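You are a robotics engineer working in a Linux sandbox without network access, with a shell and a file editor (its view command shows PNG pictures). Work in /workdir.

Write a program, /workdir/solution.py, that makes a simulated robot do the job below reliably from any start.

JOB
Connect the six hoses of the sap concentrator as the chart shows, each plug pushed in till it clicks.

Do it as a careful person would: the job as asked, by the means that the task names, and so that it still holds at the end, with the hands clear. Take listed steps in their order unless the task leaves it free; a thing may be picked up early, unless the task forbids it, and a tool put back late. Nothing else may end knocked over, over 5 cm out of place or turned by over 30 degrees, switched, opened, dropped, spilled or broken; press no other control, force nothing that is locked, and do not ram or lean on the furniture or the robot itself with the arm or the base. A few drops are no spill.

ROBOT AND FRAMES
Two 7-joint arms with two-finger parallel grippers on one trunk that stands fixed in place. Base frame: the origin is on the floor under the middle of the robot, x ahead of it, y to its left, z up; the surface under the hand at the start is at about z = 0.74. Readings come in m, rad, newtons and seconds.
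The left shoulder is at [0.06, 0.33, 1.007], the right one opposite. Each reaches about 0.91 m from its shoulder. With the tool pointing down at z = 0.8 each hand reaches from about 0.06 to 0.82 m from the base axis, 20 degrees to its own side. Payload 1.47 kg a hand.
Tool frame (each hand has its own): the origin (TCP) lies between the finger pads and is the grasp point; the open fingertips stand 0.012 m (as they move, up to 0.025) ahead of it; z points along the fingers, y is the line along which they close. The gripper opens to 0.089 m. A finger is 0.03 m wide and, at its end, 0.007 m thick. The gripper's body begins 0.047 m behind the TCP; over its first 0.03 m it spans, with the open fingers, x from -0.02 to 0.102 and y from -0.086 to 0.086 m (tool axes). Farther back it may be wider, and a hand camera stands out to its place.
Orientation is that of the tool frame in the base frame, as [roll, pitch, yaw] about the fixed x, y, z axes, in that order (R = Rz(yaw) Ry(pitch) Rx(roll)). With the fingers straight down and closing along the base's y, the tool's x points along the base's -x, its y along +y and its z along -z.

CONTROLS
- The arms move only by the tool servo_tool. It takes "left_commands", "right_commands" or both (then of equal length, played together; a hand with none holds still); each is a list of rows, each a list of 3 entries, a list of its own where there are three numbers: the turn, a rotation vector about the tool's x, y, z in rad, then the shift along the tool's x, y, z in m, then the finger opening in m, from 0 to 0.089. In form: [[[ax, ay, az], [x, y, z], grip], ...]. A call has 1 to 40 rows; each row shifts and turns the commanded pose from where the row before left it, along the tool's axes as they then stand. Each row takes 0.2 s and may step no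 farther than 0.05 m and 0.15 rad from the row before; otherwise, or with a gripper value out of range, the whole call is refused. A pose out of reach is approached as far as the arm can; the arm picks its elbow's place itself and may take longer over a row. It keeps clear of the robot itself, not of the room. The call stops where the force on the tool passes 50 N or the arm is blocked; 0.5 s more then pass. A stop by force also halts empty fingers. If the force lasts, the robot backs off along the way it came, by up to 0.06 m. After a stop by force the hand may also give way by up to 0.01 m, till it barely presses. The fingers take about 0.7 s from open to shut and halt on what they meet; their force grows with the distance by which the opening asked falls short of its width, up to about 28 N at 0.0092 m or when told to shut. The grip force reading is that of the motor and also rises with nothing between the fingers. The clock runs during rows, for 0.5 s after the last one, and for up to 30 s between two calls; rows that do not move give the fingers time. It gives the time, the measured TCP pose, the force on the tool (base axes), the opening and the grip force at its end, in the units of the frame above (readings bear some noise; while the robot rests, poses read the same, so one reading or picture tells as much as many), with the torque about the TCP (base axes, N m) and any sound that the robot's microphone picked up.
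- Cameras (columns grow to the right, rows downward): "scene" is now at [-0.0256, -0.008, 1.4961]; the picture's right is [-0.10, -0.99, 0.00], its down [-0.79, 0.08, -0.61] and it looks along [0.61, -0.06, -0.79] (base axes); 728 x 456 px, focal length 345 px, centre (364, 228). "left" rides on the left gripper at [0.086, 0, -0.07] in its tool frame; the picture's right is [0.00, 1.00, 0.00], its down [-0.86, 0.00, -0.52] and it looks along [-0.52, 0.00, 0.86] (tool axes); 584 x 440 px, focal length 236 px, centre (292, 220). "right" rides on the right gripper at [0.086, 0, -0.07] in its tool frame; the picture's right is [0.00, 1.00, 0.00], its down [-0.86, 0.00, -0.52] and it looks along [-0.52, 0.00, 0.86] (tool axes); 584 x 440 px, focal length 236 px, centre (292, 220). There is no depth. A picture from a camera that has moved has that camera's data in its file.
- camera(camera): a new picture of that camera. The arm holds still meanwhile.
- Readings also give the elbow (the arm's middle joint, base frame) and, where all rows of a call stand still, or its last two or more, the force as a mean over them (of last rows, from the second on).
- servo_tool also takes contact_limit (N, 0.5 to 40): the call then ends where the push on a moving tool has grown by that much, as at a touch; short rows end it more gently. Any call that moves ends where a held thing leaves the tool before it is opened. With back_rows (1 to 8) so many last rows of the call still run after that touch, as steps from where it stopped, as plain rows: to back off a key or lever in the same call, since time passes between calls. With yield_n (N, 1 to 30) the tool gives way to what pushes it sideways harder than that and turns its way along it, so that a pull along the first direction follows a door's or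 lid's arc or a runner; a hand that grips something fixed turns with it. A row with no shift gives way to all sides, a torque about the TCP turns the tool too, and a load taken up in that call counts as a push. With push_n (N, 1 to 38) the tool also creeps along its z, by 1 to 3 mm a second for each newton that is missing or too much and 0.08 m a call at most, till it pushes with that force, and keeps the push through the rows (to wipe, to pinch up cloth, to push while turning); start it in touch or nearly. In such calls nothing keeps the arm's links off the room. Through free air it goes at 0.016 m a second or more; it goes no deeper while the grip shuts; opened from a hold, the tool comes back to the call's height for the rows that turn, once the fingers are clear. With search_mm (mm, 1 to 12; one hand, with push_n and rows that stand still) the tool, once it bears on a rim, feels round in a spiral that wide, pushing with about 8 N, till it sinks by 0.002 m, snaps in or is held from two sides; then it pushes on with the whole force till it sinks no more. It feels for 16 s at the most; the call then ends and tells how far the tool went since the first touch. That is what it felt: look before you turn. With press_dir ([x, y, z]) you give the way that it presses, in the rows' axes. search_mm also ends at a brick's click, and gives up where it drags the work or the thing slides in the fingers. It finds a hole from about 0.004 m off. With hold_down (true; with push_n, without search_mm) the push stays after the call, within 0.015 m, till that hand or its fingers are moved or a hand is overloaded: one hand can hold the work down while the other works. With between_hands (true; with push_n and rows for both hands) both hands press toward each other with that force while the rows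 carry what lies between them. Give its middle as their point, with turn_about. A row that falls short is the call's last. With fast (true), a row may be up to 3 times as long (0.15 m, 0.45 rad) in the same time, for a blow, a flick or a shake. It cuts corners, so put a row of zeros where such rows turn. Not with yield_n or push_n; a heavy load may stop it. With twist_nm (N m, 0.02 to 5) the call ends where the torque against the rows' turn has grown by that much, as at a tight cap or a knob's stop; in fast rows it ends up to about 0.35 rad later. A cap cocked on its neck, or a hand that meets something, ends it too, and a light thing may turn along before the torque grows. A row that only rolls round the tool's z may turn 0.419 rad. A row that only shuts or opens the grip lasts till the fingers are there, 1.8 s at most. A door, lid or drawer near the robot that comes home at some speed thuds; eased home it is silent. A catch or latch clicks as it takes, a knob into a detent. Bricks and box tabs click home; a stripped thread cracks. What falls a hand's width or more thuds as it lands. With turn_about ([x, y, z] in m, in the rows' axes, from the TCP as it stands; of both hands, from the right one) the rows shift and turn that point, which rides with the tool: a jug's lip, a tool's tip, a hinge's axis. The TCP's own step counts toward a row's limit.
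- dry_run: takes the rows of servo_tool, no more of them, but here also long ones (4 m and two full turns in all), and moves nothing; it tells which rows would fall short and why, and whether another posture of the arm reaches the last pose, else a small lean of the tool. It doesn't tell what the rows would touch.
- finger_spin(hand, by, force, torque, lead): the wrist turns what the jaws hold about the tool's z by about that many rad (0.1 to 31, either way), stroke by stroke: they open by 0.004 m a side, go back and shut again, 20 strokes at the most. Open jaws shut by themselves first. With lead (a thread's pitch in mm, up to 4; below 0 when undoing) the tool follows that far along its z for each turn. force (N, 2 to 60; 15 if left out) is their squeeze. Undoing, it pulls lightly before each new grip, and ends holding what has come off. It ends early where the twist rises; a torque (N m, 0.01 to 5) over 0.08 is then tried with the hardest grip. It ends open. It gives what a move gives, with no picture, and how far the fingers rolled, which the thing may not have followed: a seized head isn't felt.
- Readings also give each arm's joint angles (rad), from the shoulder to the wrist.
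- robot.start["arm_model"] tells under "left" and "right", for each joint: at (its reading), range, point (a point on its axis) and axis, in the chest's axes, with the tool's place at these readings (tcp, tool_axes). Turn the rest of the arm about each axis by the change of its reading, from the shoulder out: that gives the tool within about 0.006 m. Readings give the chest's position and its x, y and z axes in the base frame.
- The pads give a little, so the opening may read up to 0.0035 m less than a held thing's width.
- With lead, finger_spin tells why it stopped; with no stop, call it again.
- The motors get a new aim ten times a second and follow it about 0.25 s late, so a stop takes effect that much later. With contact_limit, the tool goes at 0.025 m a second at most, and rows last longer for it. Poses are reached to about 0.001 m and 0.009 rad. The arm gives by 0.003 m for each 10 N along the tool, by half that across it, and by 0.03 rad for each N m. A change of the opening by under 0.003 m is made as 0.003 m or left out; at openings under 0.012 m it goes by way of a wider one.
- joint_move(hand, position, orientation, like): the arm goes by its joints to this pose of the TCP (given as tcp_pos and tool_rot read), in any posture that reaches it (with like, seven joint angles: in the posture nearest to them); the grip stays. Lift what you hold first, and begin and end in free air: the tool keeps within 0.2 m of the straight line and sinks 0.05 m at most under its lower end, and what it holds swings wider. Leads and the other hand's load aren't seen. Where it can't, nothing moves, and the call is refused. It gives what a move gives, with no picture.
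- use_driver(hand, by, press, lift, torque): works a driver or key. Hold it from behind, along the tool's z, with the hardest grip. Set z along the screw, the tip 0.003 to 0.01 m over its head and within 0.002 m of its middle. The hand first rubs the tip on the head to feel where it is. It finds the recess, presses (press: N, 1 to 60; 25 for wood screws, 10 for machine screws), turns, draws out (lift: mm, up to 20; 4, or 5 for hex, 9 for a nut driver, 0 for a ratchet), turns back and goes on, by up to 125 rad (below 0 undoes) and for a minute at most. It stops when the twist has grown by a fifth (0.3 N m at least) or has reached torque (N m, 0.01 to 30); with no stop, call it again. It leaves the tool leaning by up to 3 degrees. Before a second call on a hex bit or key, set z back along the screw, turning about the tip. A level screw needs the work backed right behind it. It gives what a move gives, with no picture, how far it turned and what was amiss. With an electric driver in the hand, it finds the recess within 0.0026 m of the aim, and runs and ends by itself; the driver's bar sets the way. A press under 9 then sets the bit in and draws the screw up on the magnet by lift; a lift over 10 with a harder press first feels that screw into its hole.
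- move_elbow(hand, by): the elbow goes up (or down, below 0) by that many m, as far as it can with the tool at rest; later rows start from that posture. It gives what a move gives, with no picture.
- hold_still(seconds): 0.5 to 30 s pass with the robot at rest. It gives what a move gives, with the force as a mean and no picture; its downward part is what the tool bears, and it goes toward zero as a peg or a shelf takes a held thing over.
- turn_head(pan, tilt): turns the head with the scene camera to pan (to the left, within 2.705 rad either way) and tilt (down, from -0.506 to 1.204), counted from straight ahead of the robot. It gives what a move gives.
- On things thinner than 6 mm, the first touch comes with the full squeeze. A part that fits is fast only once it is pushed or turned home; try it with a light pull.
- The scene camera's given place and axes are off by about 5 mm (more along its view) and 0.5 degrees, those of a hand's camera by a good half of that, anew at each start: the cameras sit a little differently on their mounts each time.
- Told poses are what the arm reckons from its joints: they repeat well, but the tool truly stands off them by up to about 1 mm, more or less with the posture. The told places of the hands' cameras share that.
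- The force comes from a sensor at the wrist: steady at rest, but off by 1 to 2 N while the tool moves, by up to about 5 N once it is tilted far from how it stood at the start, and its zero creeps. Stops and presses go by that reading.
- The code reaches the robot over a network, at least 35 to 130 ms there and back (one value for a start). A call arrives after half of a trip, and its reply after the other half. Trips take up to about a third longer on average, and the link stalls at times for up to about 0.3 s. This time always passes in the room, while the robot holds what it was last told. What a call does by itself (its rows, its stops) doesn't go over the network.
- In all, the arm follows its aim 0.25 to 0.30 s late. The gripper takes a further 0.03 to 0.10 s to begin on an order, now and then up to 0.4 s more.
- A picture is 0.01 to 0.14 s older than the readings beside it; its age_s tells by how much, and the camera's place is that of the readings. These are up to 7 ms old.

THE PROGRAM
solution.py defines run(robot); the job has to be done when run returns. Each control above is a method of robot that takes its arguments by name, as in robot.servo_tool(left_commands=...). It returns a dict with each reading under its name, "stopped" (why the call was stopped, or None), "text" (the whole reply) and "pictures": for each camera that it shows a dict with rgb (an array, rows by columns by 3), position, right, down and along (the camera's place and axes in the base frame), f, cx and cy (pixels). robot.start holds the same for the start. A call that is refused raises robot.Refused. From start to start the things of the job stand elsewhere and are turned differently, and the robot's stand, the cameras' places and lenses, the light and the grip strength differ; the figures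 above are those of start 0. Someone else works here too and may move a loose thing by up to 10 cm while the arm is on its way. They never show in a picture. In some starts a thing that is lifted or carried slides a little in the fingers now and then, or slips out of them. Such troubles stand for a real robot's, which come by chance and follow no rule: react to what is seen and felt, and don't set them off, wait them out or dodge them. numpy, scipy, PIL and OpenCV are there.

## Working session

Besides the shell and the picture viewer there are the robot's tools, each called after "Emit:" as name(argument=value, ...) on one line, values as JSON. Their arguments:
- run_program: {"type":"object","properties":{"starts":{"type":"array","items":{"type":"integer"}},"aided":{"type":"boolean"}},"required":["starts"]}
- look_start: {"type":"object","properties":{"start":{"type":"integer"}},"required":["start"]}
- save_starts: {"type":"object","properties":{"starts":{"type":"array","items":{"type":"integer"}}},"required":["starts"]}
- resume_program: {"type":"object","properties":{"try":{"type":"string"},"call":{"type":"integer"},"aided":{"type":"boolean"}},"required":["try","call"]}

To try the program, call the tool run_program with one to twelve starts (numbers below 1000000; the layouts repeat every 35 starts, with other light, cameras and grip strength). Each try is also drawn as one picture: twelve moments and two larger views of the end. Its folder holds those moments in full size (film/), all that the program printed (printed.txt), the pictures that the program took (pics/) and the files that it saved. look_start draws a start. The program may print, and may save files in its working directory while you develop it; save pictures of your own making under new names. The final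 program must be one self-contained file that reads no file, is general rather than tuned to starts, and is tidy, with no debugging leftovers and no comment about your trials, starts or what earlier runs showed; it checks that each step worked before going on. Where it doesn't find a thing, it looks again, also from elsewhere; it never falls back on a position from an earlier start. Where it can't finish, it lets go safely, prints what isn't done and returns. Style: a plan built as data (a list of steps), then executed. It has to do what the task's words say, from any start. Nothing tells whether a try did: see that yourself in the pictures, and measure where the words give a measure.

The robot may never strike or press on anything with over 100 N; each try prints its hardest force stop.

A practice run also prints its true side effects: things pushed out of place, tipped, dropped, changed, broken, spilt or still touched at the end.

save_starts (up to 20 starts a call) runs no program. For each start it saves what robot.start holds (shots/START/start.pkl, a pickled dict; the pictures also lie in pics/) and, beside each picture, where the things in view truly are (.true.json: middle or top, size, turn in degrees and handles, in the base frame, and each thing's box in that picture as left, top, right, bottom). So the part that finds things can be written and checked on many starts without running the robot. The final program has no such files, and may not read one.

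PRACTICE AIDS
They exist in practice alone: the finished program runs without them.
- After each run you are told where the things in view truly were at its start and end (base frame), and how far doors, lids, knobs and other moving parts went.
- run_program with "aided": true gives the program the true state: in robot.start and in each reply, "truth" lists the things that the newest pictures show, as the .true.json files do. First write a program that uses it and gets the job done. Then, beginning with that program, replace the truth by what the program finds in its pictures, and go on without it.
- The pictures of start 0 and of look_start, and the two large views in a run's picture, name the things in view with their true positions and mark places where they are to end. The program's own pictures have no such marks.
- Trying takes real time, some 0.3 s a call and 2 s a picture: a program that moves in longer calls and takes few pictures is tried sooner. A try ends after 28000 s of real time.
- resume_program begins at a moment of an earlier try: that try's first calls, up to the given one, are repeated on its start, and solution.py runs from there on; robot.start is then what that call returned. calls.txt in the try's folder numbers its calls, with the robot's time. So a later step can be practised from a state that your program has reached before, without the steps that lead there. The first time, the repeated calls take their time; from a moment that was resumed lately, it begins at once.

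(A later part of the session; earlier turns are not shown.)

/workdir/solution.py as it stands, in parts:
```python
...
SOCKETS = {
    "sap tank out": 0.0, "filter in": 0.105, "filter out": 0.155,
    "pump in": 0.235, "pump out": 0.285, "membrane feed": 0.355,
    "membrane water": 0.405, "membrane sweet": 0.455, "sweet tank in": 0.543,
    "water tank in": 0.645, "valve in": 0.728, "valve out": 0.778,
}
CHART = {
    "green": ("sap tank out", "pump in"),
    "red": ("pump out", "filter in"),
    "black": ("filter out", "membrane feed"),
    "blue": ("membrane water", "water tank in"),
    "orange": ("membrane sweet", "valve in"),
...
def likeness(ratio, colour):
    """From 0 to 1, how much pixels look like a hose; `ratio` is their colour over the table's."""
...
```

Emit:
run_program(starts=[53,54,56,57,58,59,60,62,63,65,39,49])

```text
start 53: the program ran to its end; ended at 832 s after 360 calls; force stops 0; side effects: none; picture: runs/028_start53/film.png
truly, at the start (base frame, m): green hose middle [0.515, 0.281, 0.744]; green hose plug middle [0.478, 0.466, 0.747], turned 7.0 degrees; green hose plug middle [0.553, 0.096, 0.747], turned 7.0 degrees; red hose middle [0.465, -0.264, 0.744]; red hose plug middle [0.49, -0.078, 0.747], turned -14.0 degrees; red hose plug middle [0.439, -0.449, 0.747], turned -11.0 degrees; black hose middle [0.41, 0.259, 0.744]; black hose plug middle [0.425, 0.447, 0.747], turned -3.0 degrees; black hose plug middle [0.396, 0.071, 0.747], turned -3.0 degrees; blue hose middle [0.495, -0.191, 0.747]; blue hose plug middle [0.541, -0.009, 0.747], turned -2.0 degrees; blue hose plug middle [0.419, -0.363, 0.747], turned -118.0 degrees; orange hose middle [0.508, 0.191, 0.746]; orange hose plug middle [0.559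, 0.373, 0.747], turned -24.0 degrees; orange hose plug middle [0.473, 0.006, 0.747], turned 43.0 degrees; yellow hose middle [0.49, -0.358, 0.744]
truly, at the end (base frame, m): green hose middle [0.525, 0.219, 0.782]; green hose plug middle [0.598, 0.099, 0.796], turned -72.0 degrees; green hose plug middle [0.613, 0.333, 0.796], turned -94.0 degrees; red hose middle [0.513, 0.151, 0.774]; red hose plug middle [0.606, 0.228, 0.796], turned 2.0 degrees; red hose plug middle [0.595, 0.049, 0.796], turned -122.0 degrees; black hose middle [0.508, 0.079, 0.784]; black hose plug middle [0.603, 0.178, 0.796], turned -67.0 degrees; black hose plug middle [0.591, -0.021, 0.796], turned -150.0 degrees; blue hose middle [0.502, -0.182, 0.78]; blue hose plug middle [0.587, -0.071, 0.796], turned -75.0 degrees; blue hose plug middle [0.572, -0.311, 0.796], turned -108.0 degrees; orange hose middle [0.505, -0.254, 0.79]; orange hose plug middle [0.583, -0.121, 0.796], turned 13.0 degrees; orange hose plug middle [0.566, -0.393, 0.796], turned 160.0 degrees; yellow hose middle [0.491, -0.317, 0.782]
All six hoses are connected.

start 54: the program ran to its end; ended at 898 s after 402 calls; force stops 0; side effects: none; picture: runs/028_start54/film.png
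truly, at the start (base frame, m): green hose middle [0.566, 0.274, 0.744]; green hose plug middle [0.584, 0.462, 0.747], turned -4.0 degrees; green hose plug middle [0.546, 0.087, 0.747], turned -5.0 degrees; red hose middle [0.451, -0.297, 0.744]; red hose plug middle [0.495, -0.114, 0.747], turned -12.0 degrees; red hose plug middle [0.407, -0.481, 0.747], turned -12.0 degrees; black hose middle [0.367, 0.228, 0.744]; black hose plug middle [0.377, 0.416, 0.747], turned -2.0 degrees; black hose plug middle [0.357, 0.039, 0.747], turned 2.0 degrees; blue hose middle [0.356, -0.351, 0.744]; blue hose plug middle [0.368, -0.163, 0.747], turned 2.0 degrees; blue hose plug middle [0.344, -0.539, 0.747], turned -7.0 degrees; orange hose middle [0.519, 0.127, 0.744]; orange hose plug middle [0.534, 0.315, 0.747], turned 1.0 degrees; orange hose plug middle [0.517, -0.059, 0.747], turned 9.0 degrees; yellow hose middle [0.379, -0.172, 0.746]
truly, at the end (base frame, m): green hose middle [0.541, 0.215, 0.781]; green hose plug middle [0.636, 0.325, 0.796], turned 31.0 degrees; green hose plug middle [0.608, 0.092, 0.796], turned -97.0 degrees; red hose middle [0.524, 0.15, 0.78]; red hose plug middle [0.623, 0.221, 0.796], turned -20.0 degrees; red hose plug middle [0.602, 0.042, 0.796], turned -130.0 degrees; black hose middle [0.517, 0.077, 0.782]; black hose plug middle [0.617, 0.171, 0.796], turned -61.0 degrees; black hose plug middle [0.594, -0.027, 0.796], turned -97.0 degrees; blue hose middle [0.494, -0.183, 0.785]; blue hose plug middle [0.588, -0.077, 0.796], turned -78.0 degrees; blue hose plug middle [0.559, -0.315, 0.796], turned -157.0 degrees; orange hose middle [0.496, -0.255, 0.791]; orange hose plug middle [0.582, -0.127, 0.796], turned -79.0 degrees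; orange hose plug middle [0.549, -0.398, 0.796], turned -171.0 degrees; yellow hose middle [0.479, -0.319, 0.78]
All six hoses are connected.

start 56: the program ran to its end; ended at 913 s after 375 calls; force stops 0; side effects: none; picture: runs/028_start56/film.png
truly, at the start (base frame, m): green hose middle [0.582, 0.182, 0.746]; green hose plug middle [0.581, 0.369, 0.747], turned -2.0 degrees; green hose plug middle [0.629, 0.002, 0.747], turned -64.0 degrees; red hose middle [0.546, -0.432, 0.744]; red hose plug middle [0.565, -0.245, 0.747], turned -4.0 degrees; red hose plug middle [0.529, -0.62, 0.747], turned -4.0 degrees; black hose middle [0.456, 0.106, 0.744]; black hose plug middle [0.433, 0.293, 0.747], turned 8.0 degrees; black hose plug middle [0.479, -0.081, 0.747], turned 8.0 degrees; blue hose middle [0.423, -0.399, 0.744]; blue hose plug middle [0.413, -0.211, 0.747], turned 5.0 degrees; blue hose plug middle [0.433, -0.587, 0.747], turned 4.0 degrees; orange hose middle [0.582, 0.082, 0.744]; orange hose plug middle [0.625, 0.263, 0.747], turned -8.0 degrees; orange hose plug middle [0.524, -0.097, 0.747], turned -15.0 degrees; yellow hose middle [0.377, -0.284, 0.744]
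truly, at the end (base frame, m): green hose middle [0.581, 0.134, 0.781]; green hose plug middle [0.647, 0.012, 0.796], turned -59.0 degrees; green hose plug middle [0.676, 0.245, 0.796], turned 84.0 degrees; red hose middle [0.563, 0.07, 0.78]; red hose plug middle [0.663, 0.14, 0.796], turned -27.0 degrees; red hose plug middle [0.64, -0.038, 0.796], turned -116.0 degrees; black hose middle [0.555, -0.003, 0.783]; black hose plug middle [0.657, 0.091, 0.796], turned 0.0 degrees; black hose plug middle [0.631, -0.108, 0.796], turned -112.0 degrees; blue hose middle [0.532, -0.263, 0.78]; blue hose plug middle [0.594, -0.395, 0.796], turned 39.0 degrees; blue hose plug middle [0.625, -0.157, 0.796], turned -118.0 degrees; orange hose middle [0.532, -0.335, 0.787]; orange hose plug middle [0.584, -0.477, 0.796], turned 82.0 degrees; orange hose plug middle [0.618, -0.207, 0.796], turned -109.0 degrees; yellow hose middle [0.512, -0.395, 0.784]
All six hoses are connected.

start 57: the program ran to its end; ended at 975 s after 445 calls; force stops 0; side effects: none; picture: runs/028_start57/film.png
truly, at the start (base frame, m): green hose middle [0.451, 0.285, 0.745]; green hose plug middle [0.403, 0.467, 0.747], turned 16.0 degrees; green hose plug middle [0.501, 0.104, 0.747], turned -73.0 degrees; red hose middle [0.558, -0.334, 0.744]; red hose plug middle [0.533, -0.148, 0.747], turned 10.0 degrees; red hose plug middle [0.584, -0.521, 0.747], turned 9.0 degrees; black hose middle [0.386, 0.186, 0.744]; black hose plug middle [0.372, 0.374, 0.747], turned 6.0 degrees; black hose plug middle [0.401, -0.001, 0.747], turned 5.0 degrees; blue hose middle [0.429, -0.194, 0.747]; blue hose plug middle [0.449, -0.006, 0.747], turned 5.0 degrees; blue hose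 plug middle [0.381, -0.374, 0.747], turned -51.0 degrees; orange hose middle [0.485, 0.15, 0.744]; orange hose plug middle [0.469, 0.338, 0.747], turned 8.0 degrees; orange hose plug middle [0.501, -0.037, 0.747], turned 6.0 degrees; yellow hose middle [0.432, -0.259, 0.744]
truly, at the end (base frame, m): green hose middle [0.506, 0.219, 0.78]; green hose plug middle [0.594, 0.113, 0.796], turned -56.0 degrees; green hose plug middle [0.576, 0.347, 0.796], turned -169.0 degrees; red hose middle [0.5, 0.152, 0.778]; red hose plug middle [0.598, 0.063, 0.796], turned 68.0 degrees; red hose plug middle [0.584, 0.242, 0.796], turned 100.0 degrees; black hose middle [0.507, 0.081, 0.782]; black hose plug middle [0.588, 0.192, 0.796], turned -31.0 degrees; black hose plug middle [0.603, -0.007, 0.796], turned -132.0 degrees; blue hose middle [0.537, -0.179, 0.783]; blue hose plug middle [0.607, -0.057, 0.796], turned -77.0 degrees; blue hose plug middle [0.625, -0.296, 0.796], turned -167.0 degrees; orange hose middle [0.554, -0.25, 0.784]; orange hose plug middle [0.611, -0.107, 0.796], turned 35.0 degrees; orange hose plug middle [0.632, -0.379, 0.796], turned 130.0 degrees; yellow hose middle [0.545, -0.313, 0.784]
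All six hoses are connected.

start 58: the program ran to its end; ended at 1103 s after 476 calls; force stops 0; side effects: none; picture: runs/028_start58/film.png
truly, at the start (base frame, m): green hose middle [0.539, 0.207, 0.744]; green hose plug middle [0.567, 0.394, 0.747], turned -9.0 degrees; green hose plug middle [0.512, 0.021, 0.747], turned -7.0 degrees; red hose middle [0.637, -0.36, 0.744]; red hose plug middle [0.626, -0.172, 0.747], turned 5.0 degrees; red hose plug middle [0.648, -0.548, 0.747], turned 5.0 degrees; black hose middle [0.431, 0.161, 0.744]; black hose plug middle [0.443, 0.349, 0.747], turned -2.0 degrees; black hose plug middle [0.419, -0.027, 0.747], turned -3.0 degrees; blue hose middle [0.469, -0.325, 0.747]; blue hose plug middle [0.453, -0.138, 0.747], turned -15.0 degrees; blue hose plug middle [0.492, -0.512, 0.747], turned 10.0 degrees; orange hose middle [0.543, 0.151, 0.746]; orange hose plug middle [0.475, 0.325, 0.747], turned 4.0 degrees; orange hose plug middle [0.571, -0.034, 0.747], turned 8.0 degrees; yellow hose middle [0.465, -0.271, 0.744]
truly, at the end (base frame, m): green hose middle [0.593, 0.157, 0.785]; green hose plug middle [0.678, 0.046, 0.796], turned -61.0 degrees; green hose plug middle [0.671, 0.281, 0.796], turned 96.0 degrees; red hose middle [0.586, 0.09, 0.778]; red hose plug middle [0.674, 0.176, 0.796], turned -75.0 degrees; red hose plug middle [0.679, -0.004, 0.796], turned -128.0 degrees; black hose middle [0.589, 0.018, 0.784]; black hose plug middle [0.674, 0.126, 0.796], turned 4.0 degrees; black hose plug middle [0.681, -0.074, 0.796], turned -161.0 degrees; blue hose middle [0.607, -0.243, 0.78]; blue hose plug middle [0.69, -0.364, 0.796], turned -13.0 degrees; blue hose plug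 middle [0.682, -0.124, 0.796], turned -134.0 degrees; orange hose middle [0.619, -0.314, 0.786]; orange hose plug middle [0.684, -0.174, 0.796], turned 5.0 degrees; orange hose plug middle [0.692, -0.447, 0.796], turned -90.0 degrees; yellow hose middle [0.608, -0.378, 0.787]
orange hose: the pin did not go into its socket
All six hoses are connected.

start 59: the program ran to its end; ended at 834 s after 353 calls; force stops 0; side effects: none; picture: runs/028_start59/film.png
truly, at the start (base frame, m): green hose middle [0.433, 0.254, 0.745]; green hose plug middle [0.458, 0.43, 0.747], turned 11.0 degrees; green hose plug middle [0.313, 0.128, 0.748], turned 128.0 degrees; red hose middle [0.467, -0.278, 0.746]; red hose plug middle [0.412, -0.099, 0.747], turned -165.0 degrees; red hose plug middle [0.517, -0.459, 0.747], turned 10.0 degrees; black hose middle [0.347, 0.2, 0.744]; black hose plug middle [0.341, 0.388, 0.747], turned 3.0 degrees; black hose plug middle [0.353, 0.011, 0.747], turned -1.0 degrees; blue hose middle [0.322, -0.31, 0.744]; blue hose plug middle [0.318, -0.122, 0.747], turned 3.0 degrees; blue hose plug middle [0.326, -0.499, 0.747], turned 2.0 degrees; orange hose middle [0.489, 0.08, 0.745]; orange hose plug middle [0.438, 0.261, 0.747], turned -99.0 degrees; orange hose plug middle [0.529, -0.105, 0.747], turned 94.0 degrees; yellow hose middle [0.449, -0.208, 0.746]
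truly, at the end (base frame, m): green hose middle [0.478, 0.18, 0.781]; green hose plug middle [0.562, 0.299, 0.796], turned -31.0 degrees; green hose plug middle [0.555, 0.064, 0.796], turned -138.0 degrees; red hose middle [0.466, 0.114, 0.779]; red hose plug middle [0.559, 0.194, 0.796], turned 75.0 degrees; red hose plug middle [0.553, 0.014, 0.796], turned -134.0 degrees; black hose middle [0.465, 0.041, 0.783]; black hose plug middle [0.557, 0.144, 0.796], turned -26.0 degrees; black hose plug middle [0.551, -0.056, 0.796], turned -134.0 degrees; blue hose middle [0.467, -0.22, 0.781]; blue hose plug middle [0.55, -0.106, 0.796], turned -90.0 degrees; blue hose plug middle [0.542, -0.346, 0.796], turned -101.0 degrees; orange hose middle [0.474, -0.292, 0.791]; orange hose plug middle [0.548, -0.156, 0.796], turned -72.0 degrees; orange hose plug middle [0.539, -0.429, 0.796], turned -141.0 degrees; yellow hose middle [0.461, -0.355, 0.783]
All six hoses are connected.

start 60: the program ran to its end; ended at 828 s after 344 calls; force stops 0; side effects: none; picture: runs/028_start60/film.png
truly, at the start (base frame, m): green hose middle [0.379, 0.177, 0.744]; green hose plug middle [0.338, 0.361, 0.747], turned 14.0 degrees; green hose plug middle [0.421, -0.006, 0.747], turned 14.0 degrees; red hose middle [0.603, -0.291, 0.746]; red hose plug middle [0.497, -0.136, 0.747], turned -115.0 degrees; red hose plug middle [0.7, -0.451, 0.747], turned 27.0 degrees; black hose middle [0.305, 0.129, 0.744]; black hose plug middle [0.261, 0.313, 0.747], turned 15.0 degrees; black hose plug middle [0.349, -0.054, 0.747], turned 15.0 degrees; blue hose middle [0.434, -0.23, 0.744]; blue hose plug middle [0.386, -0.048, 0.747], turned 17.0 degrees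; blue hose plug middle [0.483, -0.412, 0.747], turned 16.0 degrees; orange hose middle [0.438, 0.236, 0.744]; orange hose plug middle [0.371, 0.412, 0.747], turned 24.0 degrees; orange hose plug middle [0.507, 0.06, 0.747], turned 23.0 degrees; yellow hose middle [0.553, -0.195, 0.744]
truly, at the end (base frame, m): green hose middle [0.477, 0.209, 0.78]; green hose plug middle [0.526, 0.346, 0.796], turned -56.0 degrees; green hose plug middle [0.582, 0.118, 0.796], turned -78.0 degrees; red hose middle [0.483, 0.141, 0.778]; red hose plug middle [0.594, 0.07, 0.796], turned 81.0 degrees; red hose plug middle [0.551, 0.244, 0.796], turned 107.0 degrees; black hose middle [0.503, 0.072, 0.782]; black hose plug middle [0.563, 0.196, 0.796], turned -14.0 degrees; black hose plug middle [0.611, 0.002, 0.796], turned -138.0 degrees; blue hose middle [0.575, -0.178, 0.781]; blue hose plug middle [0.623, -0.047, 0.796], turned -73.0 degrees; blue hose plug middle [0.681, -0.279, 0.796], turned -89.0 degrees; orange hose middle [0.601, -0.246, 0.79]; orange hose plug middle [0.635, -0.095, 0.796], turned -65.0 degrees; orange hose plug middle [0.701, -0.36, 0.796], turned -116.0 degrees; yellow hose middle [0.606, -0.311, 0.783]
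All six hoses are connected.

start 62: the program ran to its end; ended at 907 s after 416 calls; force stops 0; side effects: none; picture: runs/028_start62/film.png
truly, at the start (base frame, m): green hose middle [0.515, 0.047, 0.744]; green hose plug middle [0.501, 0.235, 0.747], turned 5.0 degrees; green hose plug middle [0.531, -0.141, 0.747], turned 3.0 degrees; red hose middle [0.417, -0.305, 0.744]; red hose plug middle [0.39, -0.12, 0.747], turned 33.0 degrees; red hose plug middle [0.396, -0.489, 0.747], turned -11.0 degrees; black hose middle [0.391, 0.067, 0.744]; black hose plug middle [0.451, 0.245, 0.747], turned -17.0 degrees; black hose plug middle [0.331, -0.112, 0.747], turned -17.0 degrees; blue hose middle [0.383, -0.231, 0.744]; blue hose plug middle [0.379, -0.043, 0.747], turned 2.0 degrees; blue hose plug middle [0.388, -0.419, 0.747], turned 3.0 degrees; orange hose middle [0.59, 0.221, 0.744]; orange hose plug middle [0.622, 0.407, 0.747], turned -7.0 degrees; orange hose plug middle [0.56, 0.035, 0.747], turned -7.0 degrees; yellow hose middle [0.458, -0.217, 0.744]
truly, at the end (base frame, m): green hose middle [0.558, 0.17, 0.783]; green hose plug middle [0.659, 0.276, 0.796], turned 41.0 degrees; green hose plug middle [0.619, 0.044, 0.796], turned -101.0 degrees; red hose middle [0.539, 0.106, 0.776]; red hose plug middle [0.641, 0.172, 0.796], turned 67.0 degrees; red hose plug middle [0.61, -0.005, 0.796], turned -121.0 degrees; black hose middle [0.527, 0.035, 0.784]; black hose plug middle [0.633, 0.123, 0.796], turned -81.0 degrees; black hose plug middle [0.598, -0.074, 0.796], turned -172.0 degrees; blue hose middle [0.491, -0.224, 0.781]; blue hose plug middle [0.547, -0.359, 0.796], turned 15.0 degrees; blue hose plug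 middle [0.59, -0.123, 0.796], turned -145.0 degrees; orange hose middle [0.489, -0.296, 0.79]; orange hose plug middle [0.534, -0.441, 0.796], turned 78.0 degrees; orange hose plug middle [0.581, -0.173, 0.796], turned -124.0 degrees; yellow hose middle [0.466, -0.358, 0.783]
yellow hose: stopped in row 1 (right hand): the force on the tool changed by as much as was asked; the commanded pose now lies on the row's line, as far along as the tool got
green hose: the fingers did not meet the table where they should
All six hoses are connected.

start 63: the program ran to its end; ended at 815 s after 365 calls; force stops 0; side effects: none; picture: runs/028_start63/film.png
truly, at the start (base frame, m): green hose middle [0.47, 0.331, 0.744]; green hose plug middle [0.484, 0.519, 0.747], turned -3.0 degrees; green hose plug middle [0.456, 0.143, 0.747], turned -3.0 degrees; red hose middle [0.502, -0.229, 0.744]; red hose plug middle [0.488, -0.041, 0.747], turned 6.0 degrees; red hose plug middle [0.517, -0.417, 0.747], turned 6.0 degrees; black hose middle [0.374, 0.321, 0.744]; black hose plug middle [0.394, 0.508, 0.747], turned -5.0 degrees; black hose plug middle [0.354, 0.134, 0.747], turned -5.0 degrees; blue hose middle [0.426, -0.304, 0.744]; blue hose plug middle [0.378, -0.122, 0.747], turned 16.0 degrees; blue hose plug middle [0.475, -0.486, 0.747], turned 16.0 degrees; orange hose middle [0.491, 0.219, 0.744]; orange hose plug middle [0.503, 0.407, 0.747], turned -1.0 degrees; orange hose plug middle [0.479, 0.031, 0.747], turned -1.0 degrees; yellow hose middle [0.568, -0.267, 0.744]
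truly, at the end (base frame, m): green hose middle [0.514, 0.274, 0.78]; green hose plug middle [0.603, 0.168, 0.796], turned -52.0 degrees; green hose plug middle [0.583, 0.402, 0.796], turned -90.0 degrees; red hose middle [0.509, 0.207, 0.778]; red hose plug middle [0.607, 0.118, 0.796], turned -60.0 degrees; red hose plug middle [0.592, 0.297, 0.796], turned -147.0 degrees; black hose middle [0.517, 0.135, 0.782]; black hose plug middle [0.596, 0.247, 0.796], turned 14.0 degrees; black hose plug middle [0.613, 0.048, 0.796], turned -133.0 degrees; blue hose middle [0.547, -0.124, 0.785]; blue hose plug middle [0.617, -0.002, 0.796], turned -11.0 degrees; blue hose plug middle [0.636, -0.241, 0.796], turned -165.0 degrees; orange hose middle [0.564, -0.195, 0.791]; orange hose plug middle [0.622, -0.052, 0.796], turned -37.0 degrees; orange hose plug middle [0.644, -0.324, 0.796], turned -97.0 degrees; yellow hose middle [0.559, -0.26, 0.78]
All six hoses are connected.

start 65: the program ran to its end; ended at 1039 s after 426 calls; force stops 0; side effects: none; picture: runs/028_start65/film.png
truly, at the start (base frame, m): green hose middle [0.551, 0.465, 0.744]; green hose plug middle [0.578, 0.652, 0.747], turned -7.0 degrees; green hose plug middle [0.523, 0.279, 0.747], turned -7.0 degrees; red hose middle [0.518, -0.148, 0.744]; red hose plug middle [0.568, 0.033, 0.747], turned -13.0 degrees; red hose plug middle [0.469, -0.33, 0.747], turned -14.0 degrees; black hose middle [0.401, 0.341, 0.744]; black hose plug middle [0.369, 0.527, 0.747], turned 16.0 degrees; black hose plug middle [0.437, 0.155, 0.747], turned 17.0 degrees; blue hose middle [0.438, -0.113, 0.747]; blue hose plug middle [0.493, 0.066, 0.747], turned -4.0 degrees; blue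 hose plug middle [0.351, -0.279, 0.747], turned -120.0 degrees; orange hose middle [0.39, 0.36, 0.747]; orange hose plug middle [0.455, 0.537, 0.747], turned -19.0 degrees; orange hose plug middle [0.311, 0.189, 0.747], turned -19.0 degrees; yellow hose middle [0.403, -0.123, 0.744]
truly, at the end (base frame, m): green hose middle [0.519, 0.381, 0.777]; green hose plug middle [0.592, 0.264, 0.796], turned 59.0 degrees; green hose plug middle [0.602, 0.499, 0.796], turned -161.0 degrees; red hose middle [0.507, 0.318, 0.774]; red hose plug middle [0.59, 0.214, 0.796], turned -53.0 degrees; red hose plug middle [0.598, 0.394, 0.796], turned -103.0 degrees; black hose middle [0.503, 0.242, 0.779]; black hose plug middle [0.586, 0.144, 0.796], turned -17.0 degrees; black hose plug middle [0.596, 0.344, 0.796], turned 176.0 degrees; blue hose middle [0.501, -0.019, 0.78]; blue hose plug middle [0.585, 0.094, 0.796], turned -48.0 degrees; blue hose plug middle [0.575, -0.145, 0.796], turned -139.0 degrees; orange hose middle [0.508, -0.091, 0.787]; orange hose plug middle [0.583, 0.044, 0.796], turned -70.0 degrees; orange hose plug middle [0.571, -0.228, 0.796], turned -176.0 degrees; yellow hose middle [0.493, -0.154, 0.787]
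All six hoses are connected.

start 39: the program ran to its end; ended at 938 s after 413 calls; force stops 0; side effects: none; picture: runs/028_start39/film.png
truly, at the start (base frame, m): green hose middle [0.605, 0.128, 0.745]; green hose plug middle [0.599, 0.316, 0.747], turned -92.0 degrees; green hose plug middle [0.614, -0.061, 0.747], turned 95.0 degrees; red hose middle [0.547, -0.144, 0.745]; red hose plug middle [0.618, 0.03, 0.747], turned -111.0 degrees; red hose plug middle [0.483, -0.323, 0.747], turned -7.0 degrees; black hose middle [0.411, 0.146, 0.744]; black hose plug middle [0.467, 0.326, 0.747], turned -16.0 degrees; black hose plug middle [0.355, -0.034, 0.747], turned -16.0 degrees; blue hose middle [0.393, -0.288, 0.744]; blue hose plug middle [0.396, -0.1, 0.747], turned 1.0 degrees; blue hose plug middle [0.391, -0.477, 0.747], turned 1.0 degrees; orange hose middle [0.631, 0.342, 0.744]; orange hose plug middle [0.566, 0.165, 0.747], turned -18.0 degrees; yellow hose middle [0.565, -0.132, 0.747]; yellow hose plug middle [0.579, 0.055, 0.747], turned -145.0 degrees
truly, at the end (base frame, m): green hose middle [0.577, 0.266, 0.781]; green hose plug middle [0.645, 0.145, 0.796], turned -18.0 degrees; green hose plug middle [0.67, 0.378, 0.796], turned 85.0 degrees; red hose middle [0.561, 0.201, 0.78]; red hose plug middle [0.66, 0.274, 0.796], turned -9.0 degrees; red hose plug middle [0.641, 0.095, 0.796], turned -105.0 degrees; black hose middle [0.555, 0.128, 0.783]; black hose plug middle [0.654, 0.224, 0.796], turned 19.0 degrees; black hose plug middle [0.634, 0.025, 0.796], turned -141.0 degrees; blue hose middle [0.539, -0.132, 0.781]; blue hose plug middle [0.604, -0.263, 0.796], turned 40.0 degrees; blue hose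 plug middle [0.629, -0.025, 0.796], turned -115.0 degrees; orange hose middle [0.54, -0.205, 0.79]; orange hose plug middle [0.596, -0.346, 0.796], turned 56.0 degrees; orange hose plug middle [0.623, -0.074, 0.796], turned -139.0 degrees; yellow hose middle [0.523, -0.267, 0.783]
All six hoses are connected.

start 49: the program ran to its end; ended at 880 s after 390 calls; force stops 0; side effects: none; picture: runs/028_start49/film.png
truly, at the start (base frame, m): green hose middle [0.429, 0.195, 0.746]; green hose plug middle [0.364, 0.371, 0.747], turned 13.0 degrees; green hose plug middle [0.531, 0.039, 0.747], turned -48.0 degrees; red hose middle [0.619, -0.308, 0.747]; red hose plug middle [0.58, -0.125, 0.747], turned 29.0 degrees; red hose plug middle [0.607, -0.492, 0.747], turned -104.0 degrees; black hose middle [0.328, 0.009, 0.744]; black hose plug middle [0.302, 0.196, 0.747], turned 9.0 degrees; black hose plug middle [0.353, -0.178, 0.747], turned 9.0 degrees; blue hose middle [0.487, -0.423, 0.744]; blue hose plug middle [0.426, -0.245, 0.747], turned 21.0 degrees; blue hose plug middle [0.548, -0.601, 0.747], turned 20.0 degrees; orange hose middle [0.469, 0.106, 0.744]; orange hose plug middle [0.447, 0.292, 0.747], turned 10.0 degrees; orange hose plug middle [0.484, -0.082, 0.747], turned 6.0 degrees; yellow hose middle [0.618, -0.357, 0.744]
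truly, at the end (base frame, m): green hose middle [0.495, 0.168, 0.78]; green hose plug middle [0.558, 0.299, 0.796], turned -51.0 degrees; green hose plug middle [0.59, 0.066, 0.796], turned -142.0 degrees; red hose middle [0.493, 0.1, 0.779]; red hose plug middle [0.596, 0.017, 0.796], turned 28.0 degrees; red hose plug middle [0.572, 0.195, 0.796], turned 102.0 degrees; black hose middle [0.505, 0.03, 0.781]; black hose plug middle [0.579, 0.146, 0.796], turned -41.0 degrees; black hose plug middle [0.606, -0.053, 0.796], turned -83.0 degrees; blue hose middle [0.549, -0.228, 0.785]; blue hose plug middle [0.645, -0.34, 0.796], turned -47.0 degrees; blue hose plug middle [0.613, -0.102, 0.796], turned -116.0 degrees; orange hose middle [0.569, -0.298, 0.79]; orange hose plug middle [0.619, -0.152, 0.796], turned 13.0 degrees; orange hose plug middle [0.656, -0.422, 0.796], turned 154.0 degrees; yellow hose middle [0.567, -0.363, 0.779]
All six hoses are connected.
```

```bash
cd /workdir && cp -r src bak/src_028 && cp solution.py bak/solution_028.py && ls runs/028_start53 runs/028_start53/film && ls runs/028_start53/pics | tail -8 && tail -5 runs/028_start53/calls.txt | cut -c1-250; ls shots | head -50 | tr '\n' ' '; ls dev tmp | head -100 | tr '\n' ' '
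```

```text
runs/028_start53:
calls.txt
film
film.png
pics
printed.txt
solution.py

runs/028_start53/film:
00_0s.png
01_26s.png
02_77s.png
03_102s.png
04_135s.png
05_170s.png
06_235s.png
07_318s.png
08_403s.png
09_523s.png
10_687s.png
11_832s.png
378_right.json
378_right.png
380_right.json
380_right.png
402_left.json
402_left.png
403_right.json
403_right.png
356 827.3 s joint_move
357 827.4 s camera
358 827.4 s camera
359 830.0 s joint_move
360 831.9 s joint_move
0 1 10 11 12 13 14 15 16 17 18 19 2 20 21 22 23 24 25 26 27 28 29 3 30 31 32 33 34 4 5 6 7 8 9 dev: base.py build.sh collect.py data.py debug.py draw.py e1.py e2.py e3.py e4.py e5.py e6.py e7.py e8.py e9.py ins.py kin.py lint.py machines.pkl mont.py show.py sum.sh vis.py x_body.py x_ins.py x_stat.py  tmp: c1.py c2.py c3.py cal011.pkl ed1.py ed2.py ed3.py ed4.py ed5.py ed6.py ed7.py ed8.py gap.pkl h1.py l1.py m0.png m1.png m2.png mont.py o1.py o2.py o3.py o4.py o5.py o6.py p1.py q1.py q2.py q3.py q4.py q5.py q6.py q7.py q8.py t1.py t2.py t3.py t4.py t5.py tr.py y1.py z0.png 
```

View /workdir/runs/028_start58/film.png

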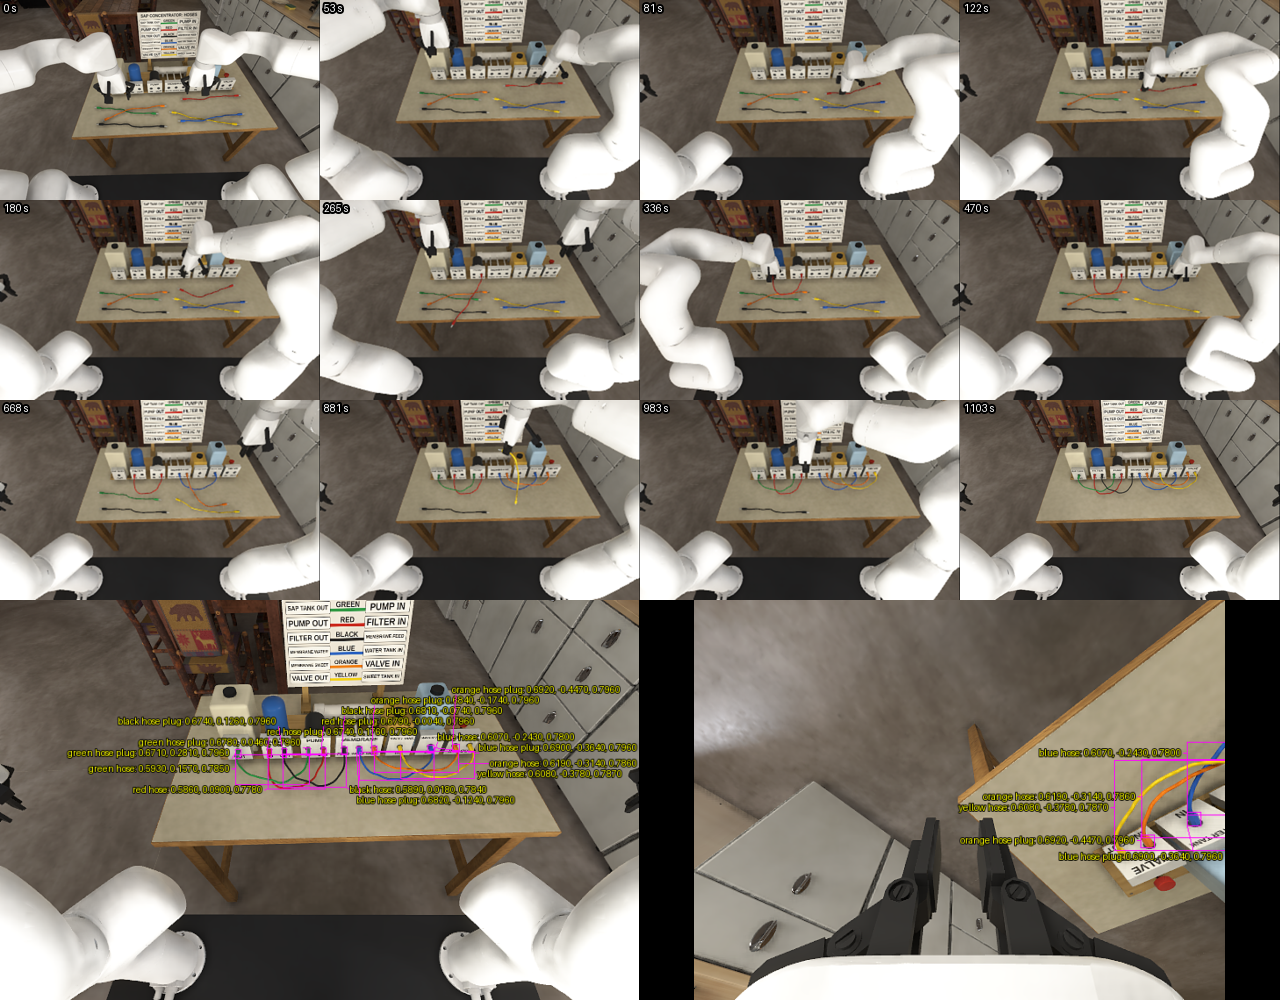

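```bash
cd /workdir && cat > tmp/v028.py <<'EOF'
import numpy as np
ends={
53:dict(green=[(0.598,0.099),(0.613,0.333)],red=[(0.606,0.228),(0.595,0.049)],black=[(0.603,0.178),(0.591,-0.021)],blue=[(0.587,-0.071),(0.572,-0.311)],orange=[(0.583,-0.121),(0.566,-0.393)]),
54:dict(green=[(0.636,0.325),(0.608,0.092)],red=[(0.623,0.221),(0.602,0.042)],black=[(0.617,0.171),(0.594,-0.027)],blue=[(0.588,-0.077),(0.559,-0.315)],orange=[(0.582,-0.127),(0.549,-0.398)]),
56:dict(green=[(0.647,0.012),(0.676,0.245)],red=[(0.663,0.14),(0.64,-0.038)],black=[(0.657,0.091),(0.631,-0.108)],blue=[(0.594,-0.395),(0.625,-0.157)],orange=[(0.584,-0.477),(0.618,-0.207)]),
57:dict(green=[(0.594,0.113),(0.576,0.347)],red=[(0.598,0.063),(0.584,0.242)],black=[(0.588,0.192),(0.603,-0.007)],blue=[(0.607,-0.057),(0.625,-0.296)],orange=[(0.611,-0.107),(0.632,-0.379)]),
58:dict(green=[(0.678,0.046),(0.671,0.281)],red=[(0.674,0.176),(0.679,-0.004)],black=[(0.674,0.126),(0.681,-0.074)],blue=[(0.69,-0.364),(0.682,-0.124)],orange=[(0.684,-0.174),(0.692,-0.447)]),
59:dict(green=[(0.562,0.299),(0.555,0.064)],red=[(0.559,0.194),(0.553,0.014)],black=[(0.557,0.144),(0.551,-0.056)],blue=[(0.55,-0.106),(0.542,-0.346)],orange=[(0.548,-0.156),(0.539,-0.429)]),
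60:dict(green=[(0.526,0.346),(0.582,0.118)],red=[(0.594,0.07),(0.551,0.244)],black=[(0.563,0.196),(0.611,0.002)],blue=[(0.623,-0.047),(0.681,-0.279)],orange=[(0.635,-0.095),(0.701,-0.36)]),
62:dict(green=[(0.659,0.276),(0.619,0.044)],red=[(0.641,0.172),(0.61,-0.005)],black=[(0.633,0.123),(0.598,-0.074)],blue=[(0.547,-0.359),(0.59,-0.123)],orange=[(0.534,-0.441),(0.581,-0.173)]),
63:dict(green=[(0.603,0.168),(0.583,0.402)],red=[(0.607,0.118),(0.592,0.297)],black=[(0.596,0.247),(0.613,0.048)],blue=[(0.617,-0.002),(0.636,-0.241)],orange=[(0.622,-0.052),(0.644,-0.324)]),
65:dict(green=[(0.592,0.264),(0.602,0.499)],red=[(0.59,0.214),(0.598,0.394)],black=[(0.586,0.144),(0.596,0.344)],blue=[(0.585,0.094),(0.575,-0.145)],orange=[(0.583,0.044),(0.571,-0.228)]),
39:dict(green=[(0.645,0.145),(0.67,0.378)],red=[(0.66,0.274),(0.641,0.095)],black=[(0.654,0.224),(0.634,0.025)],blue=[(0.604,-0.263),(0.629,-0.025)],orange=[(0.596,-0.346),(0.623,-0.074)]),
49:dict(green=[(0.558,0.299),(0.59,0.066)],red=[(0.596,0.017),(0.572,0.195)],black=[(0.579,0.146),(0.606,-0.053)],blue=[(0.645,-0.34),(0.613,-0.102)],orange=[(0.619,-0.152),(0.656,-0.422)]),
}
import sys; sys.path.insert(0,'.')
import solution as S
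for st,e in ends.items():
    P=[];ss=[]
    for c,pp in e.items():
        P+=sorted(pp,key=lambda p:-p[1]); ss+=sorted(S.SOCKETS[k] for k in S.CHART[c])
    P=np.array(P);ss=np.array(ss)
    A=np.c_[np.ones(10),ss]; co=np.linalg.lstsq(A,P,rcond=None)[0]
    r=(P-A@co); u=co[1]/np.linalg.norm(co[1]); n=np.array([-u[1],u[0]])
    print(st,'scale %.4f'%np.linalg.norm(co[1]),'depth spread mm',np.round((r@n)*1000,1),'along max %.1f'%np.abs(r@u*1000).max())
EOF
python tmp/v028.py
cat > dev/endpics.py <<'EOF'
import sys,glob,json,numpy as np,cv2
sys.path.insert(0,'/workdir')
import solution as S
run=sys.argv[1]; starts=sys.argv[2:]
rows=[]
for st in starts:
    d=f'/workdir/runs/{run}_start{st}/pics/'
    tiles=[]
    for hand in ('left','right'):
        f=sorted(glob.glob(d+f'*_{hand}.png'),key=lambda p:int(p.split('/')[-1].split('_')[0]))[-1]
        im=cv2.imread(f)
        t=im[20:230]
        t=cv2.resize(t,None,fx=1.5,fy=1.5,interpolation=cv2.INTER_CUBIC)
        cv2.putText(t,f'{st} {f.split("/")[-1]}',(5,15),0,0.5,(0,255,255),1)
        tiles.append(t)
    rows.append(np.hstack(tiles))
cv2.imwrite('/workdir/tmp/m0.png',np.vstack(rows))
EOF
python dev/endpics.py 028 53 54 56 57
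```

```text
53 scale 0.9997 depth spread mm [-0.   0.  -0.3  0.3 -0.1  0.8 -0.   0.4 -0.8 -0.3] along max 0.5
54 scale 1.0000 depth spread mm [ 0.2  0.1 -0.4  0.1 -0.4  0.3  0.3 -0.2  0.3 -0.2] along max 0.4
56 scale 0.9998 depth spread mm [-0.4  0.5  0.1 -0.1  0.3 -0.1  0.2 -0.3 -0.4  0.3] along max 0.6
57 scale 0.9999 depth spread mm [-0.   0.  -0.1  0.2  0.1 -0.2 -0.  -0.4  0.1  0.3] along max 0.4
58 scale 1.0004 depth spread mm [ 0.4  0.5  0.3  0.  -1.1 -0.  -0.5  0.4  0.  -0. ] along max 0.0
59 scale 1.0005 depth spread mm [-0.2  0.2  0.1 -0.2 -0.3 -0.   0.5  0.1  0.1 -0.3] along max 0.0
60 scale 0.9989 depth spread mm [ 0.3 -0.2  0.  -0.2  0.1 -0.  -0.2  0.2 -0.1  0.1] along max 0.3
62 scale 0.9994 depth spread mm [-0.4  0.3 -0.2 -0.1  0.4 -0.   0.5 -1.   0.3  0.3] along max 0.6
63 scale 1.0004 depth spread mm [-0.3  0.2 -0.   0.  -0.2  0.2  0.  -0.9  0.8  0.2] along max 0.4
65 scale 0.9995 depth spread mm [-0.2 -0.1  0.3 -0.   0.4 -1.   0.1  0.3  0.3 -0.1] along max 0.4
39 scale 0.9998 depth spread mm [ 0.  -1.   0.7  0.1 -0.1  0.3  0.4 -0.2 -0.6  0.4] along max 0.4
49 scale 0.9999 depth spread mm [-0.   0.3 -0.2 -0.4  0.2  0.1  0.4  0.1 -0.4 -0.1] along max 0.5
```

View /workdir/tmp/m0.png

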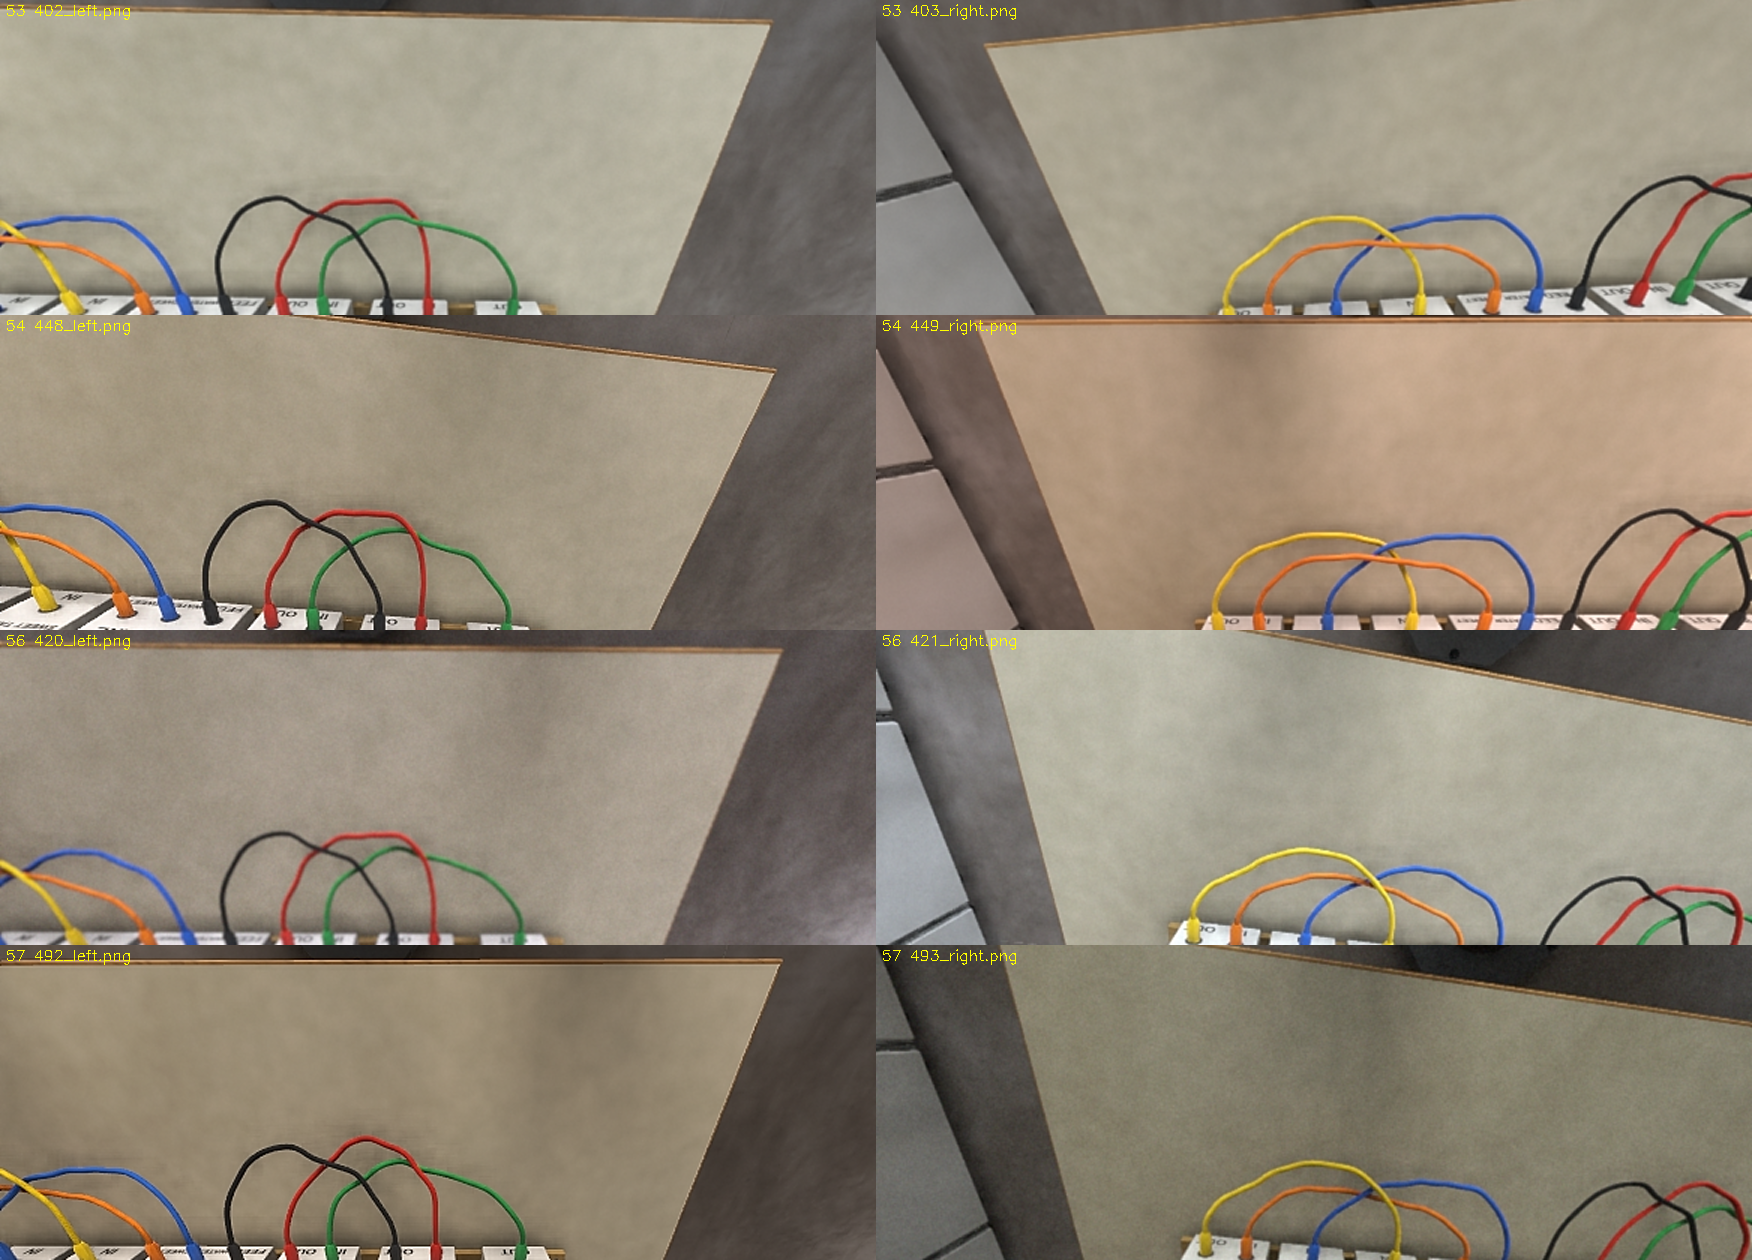

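```bash
cd /workdir && cat > dev/endpics.py <<'EOF'
import sys,glob,json,numpy as np,cv2
sys.path.insert(0,'/workdir')
import solution as S
run=sys.argv[1]; starts=sys.argv[2:]
tiles=[]
for st in starts:
    d=f'/workdir/runs/{run}_start{st}/pics/'
    f=sorted(glob.glob(d+f'*_right.png'),key=lambda p:int(p.split('/')[-1].split('_')[0]))[-1]
    im=cv2.imread(f)
    rgb=im[...,::-1].astype(np.float32)
    tab=np.median(rgb[60:140,250:350].reshape(-1,3),0)
    y=S.likeness(rgb/tab,'yellow')[:250,:430]>0.6
    n,lab,stats,_=cv2.connectedComponentsWithStats(cv2.dilate(y.astype(np.uint8),np.ones((9,9))))
    k=1+stats[1:,4].argmax(); x,yy,w,h,_=stats[k]
    cx=x+w//2; cy=yy+h-14
    t=im[cy-24:cy+20,cx-85:cx+85]
    t=cv2.resize(t,None,fx=5,fy=5,interpolation=cv2.INTER_CUBIC)
    cv2.putText(t,f'{st}',(5,20),0,0.7,(0,0,255),2)
    tiles.append(t)
if len(tiles)%2: tiles.append(tiles[0]*0)
cv2.imwrite('/workdir/tmp/m0.png',np.vstack([np.hstack(tiles[i:i+2]) for i in range(0,len(tiles),2)]))
EOF
python dev/endpics.py 028 53 54 56 57 58 59 60 62 63 65 39 49; head -3 runs/028_start58/calls.txt | cut -c1-300; grep -c -i "snap\|click" runs/028_start*/calls.txt
```

```text
1 1.3 s servo_tool
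2 4.5 s joint_move
3 6.0 s servo_tool
runs/028_start39/calls.txt:0
runs/028_start49/calls.txt:0
runs/028_start53/calls.txt:0
runs/028_start54/calls.txt:0
runs/028_start56/calls.txt:0
runs/028_start57/calls.txt:0
runs/028_start58/calls.txt:0
runs/028_start59/calls.txt:0
runs/028_start60/calls.txt:0
runs/028_start62/calls.txt:0
runs/028_start63/calls.txt:0
runs/028_start65/calls.txt:0
```

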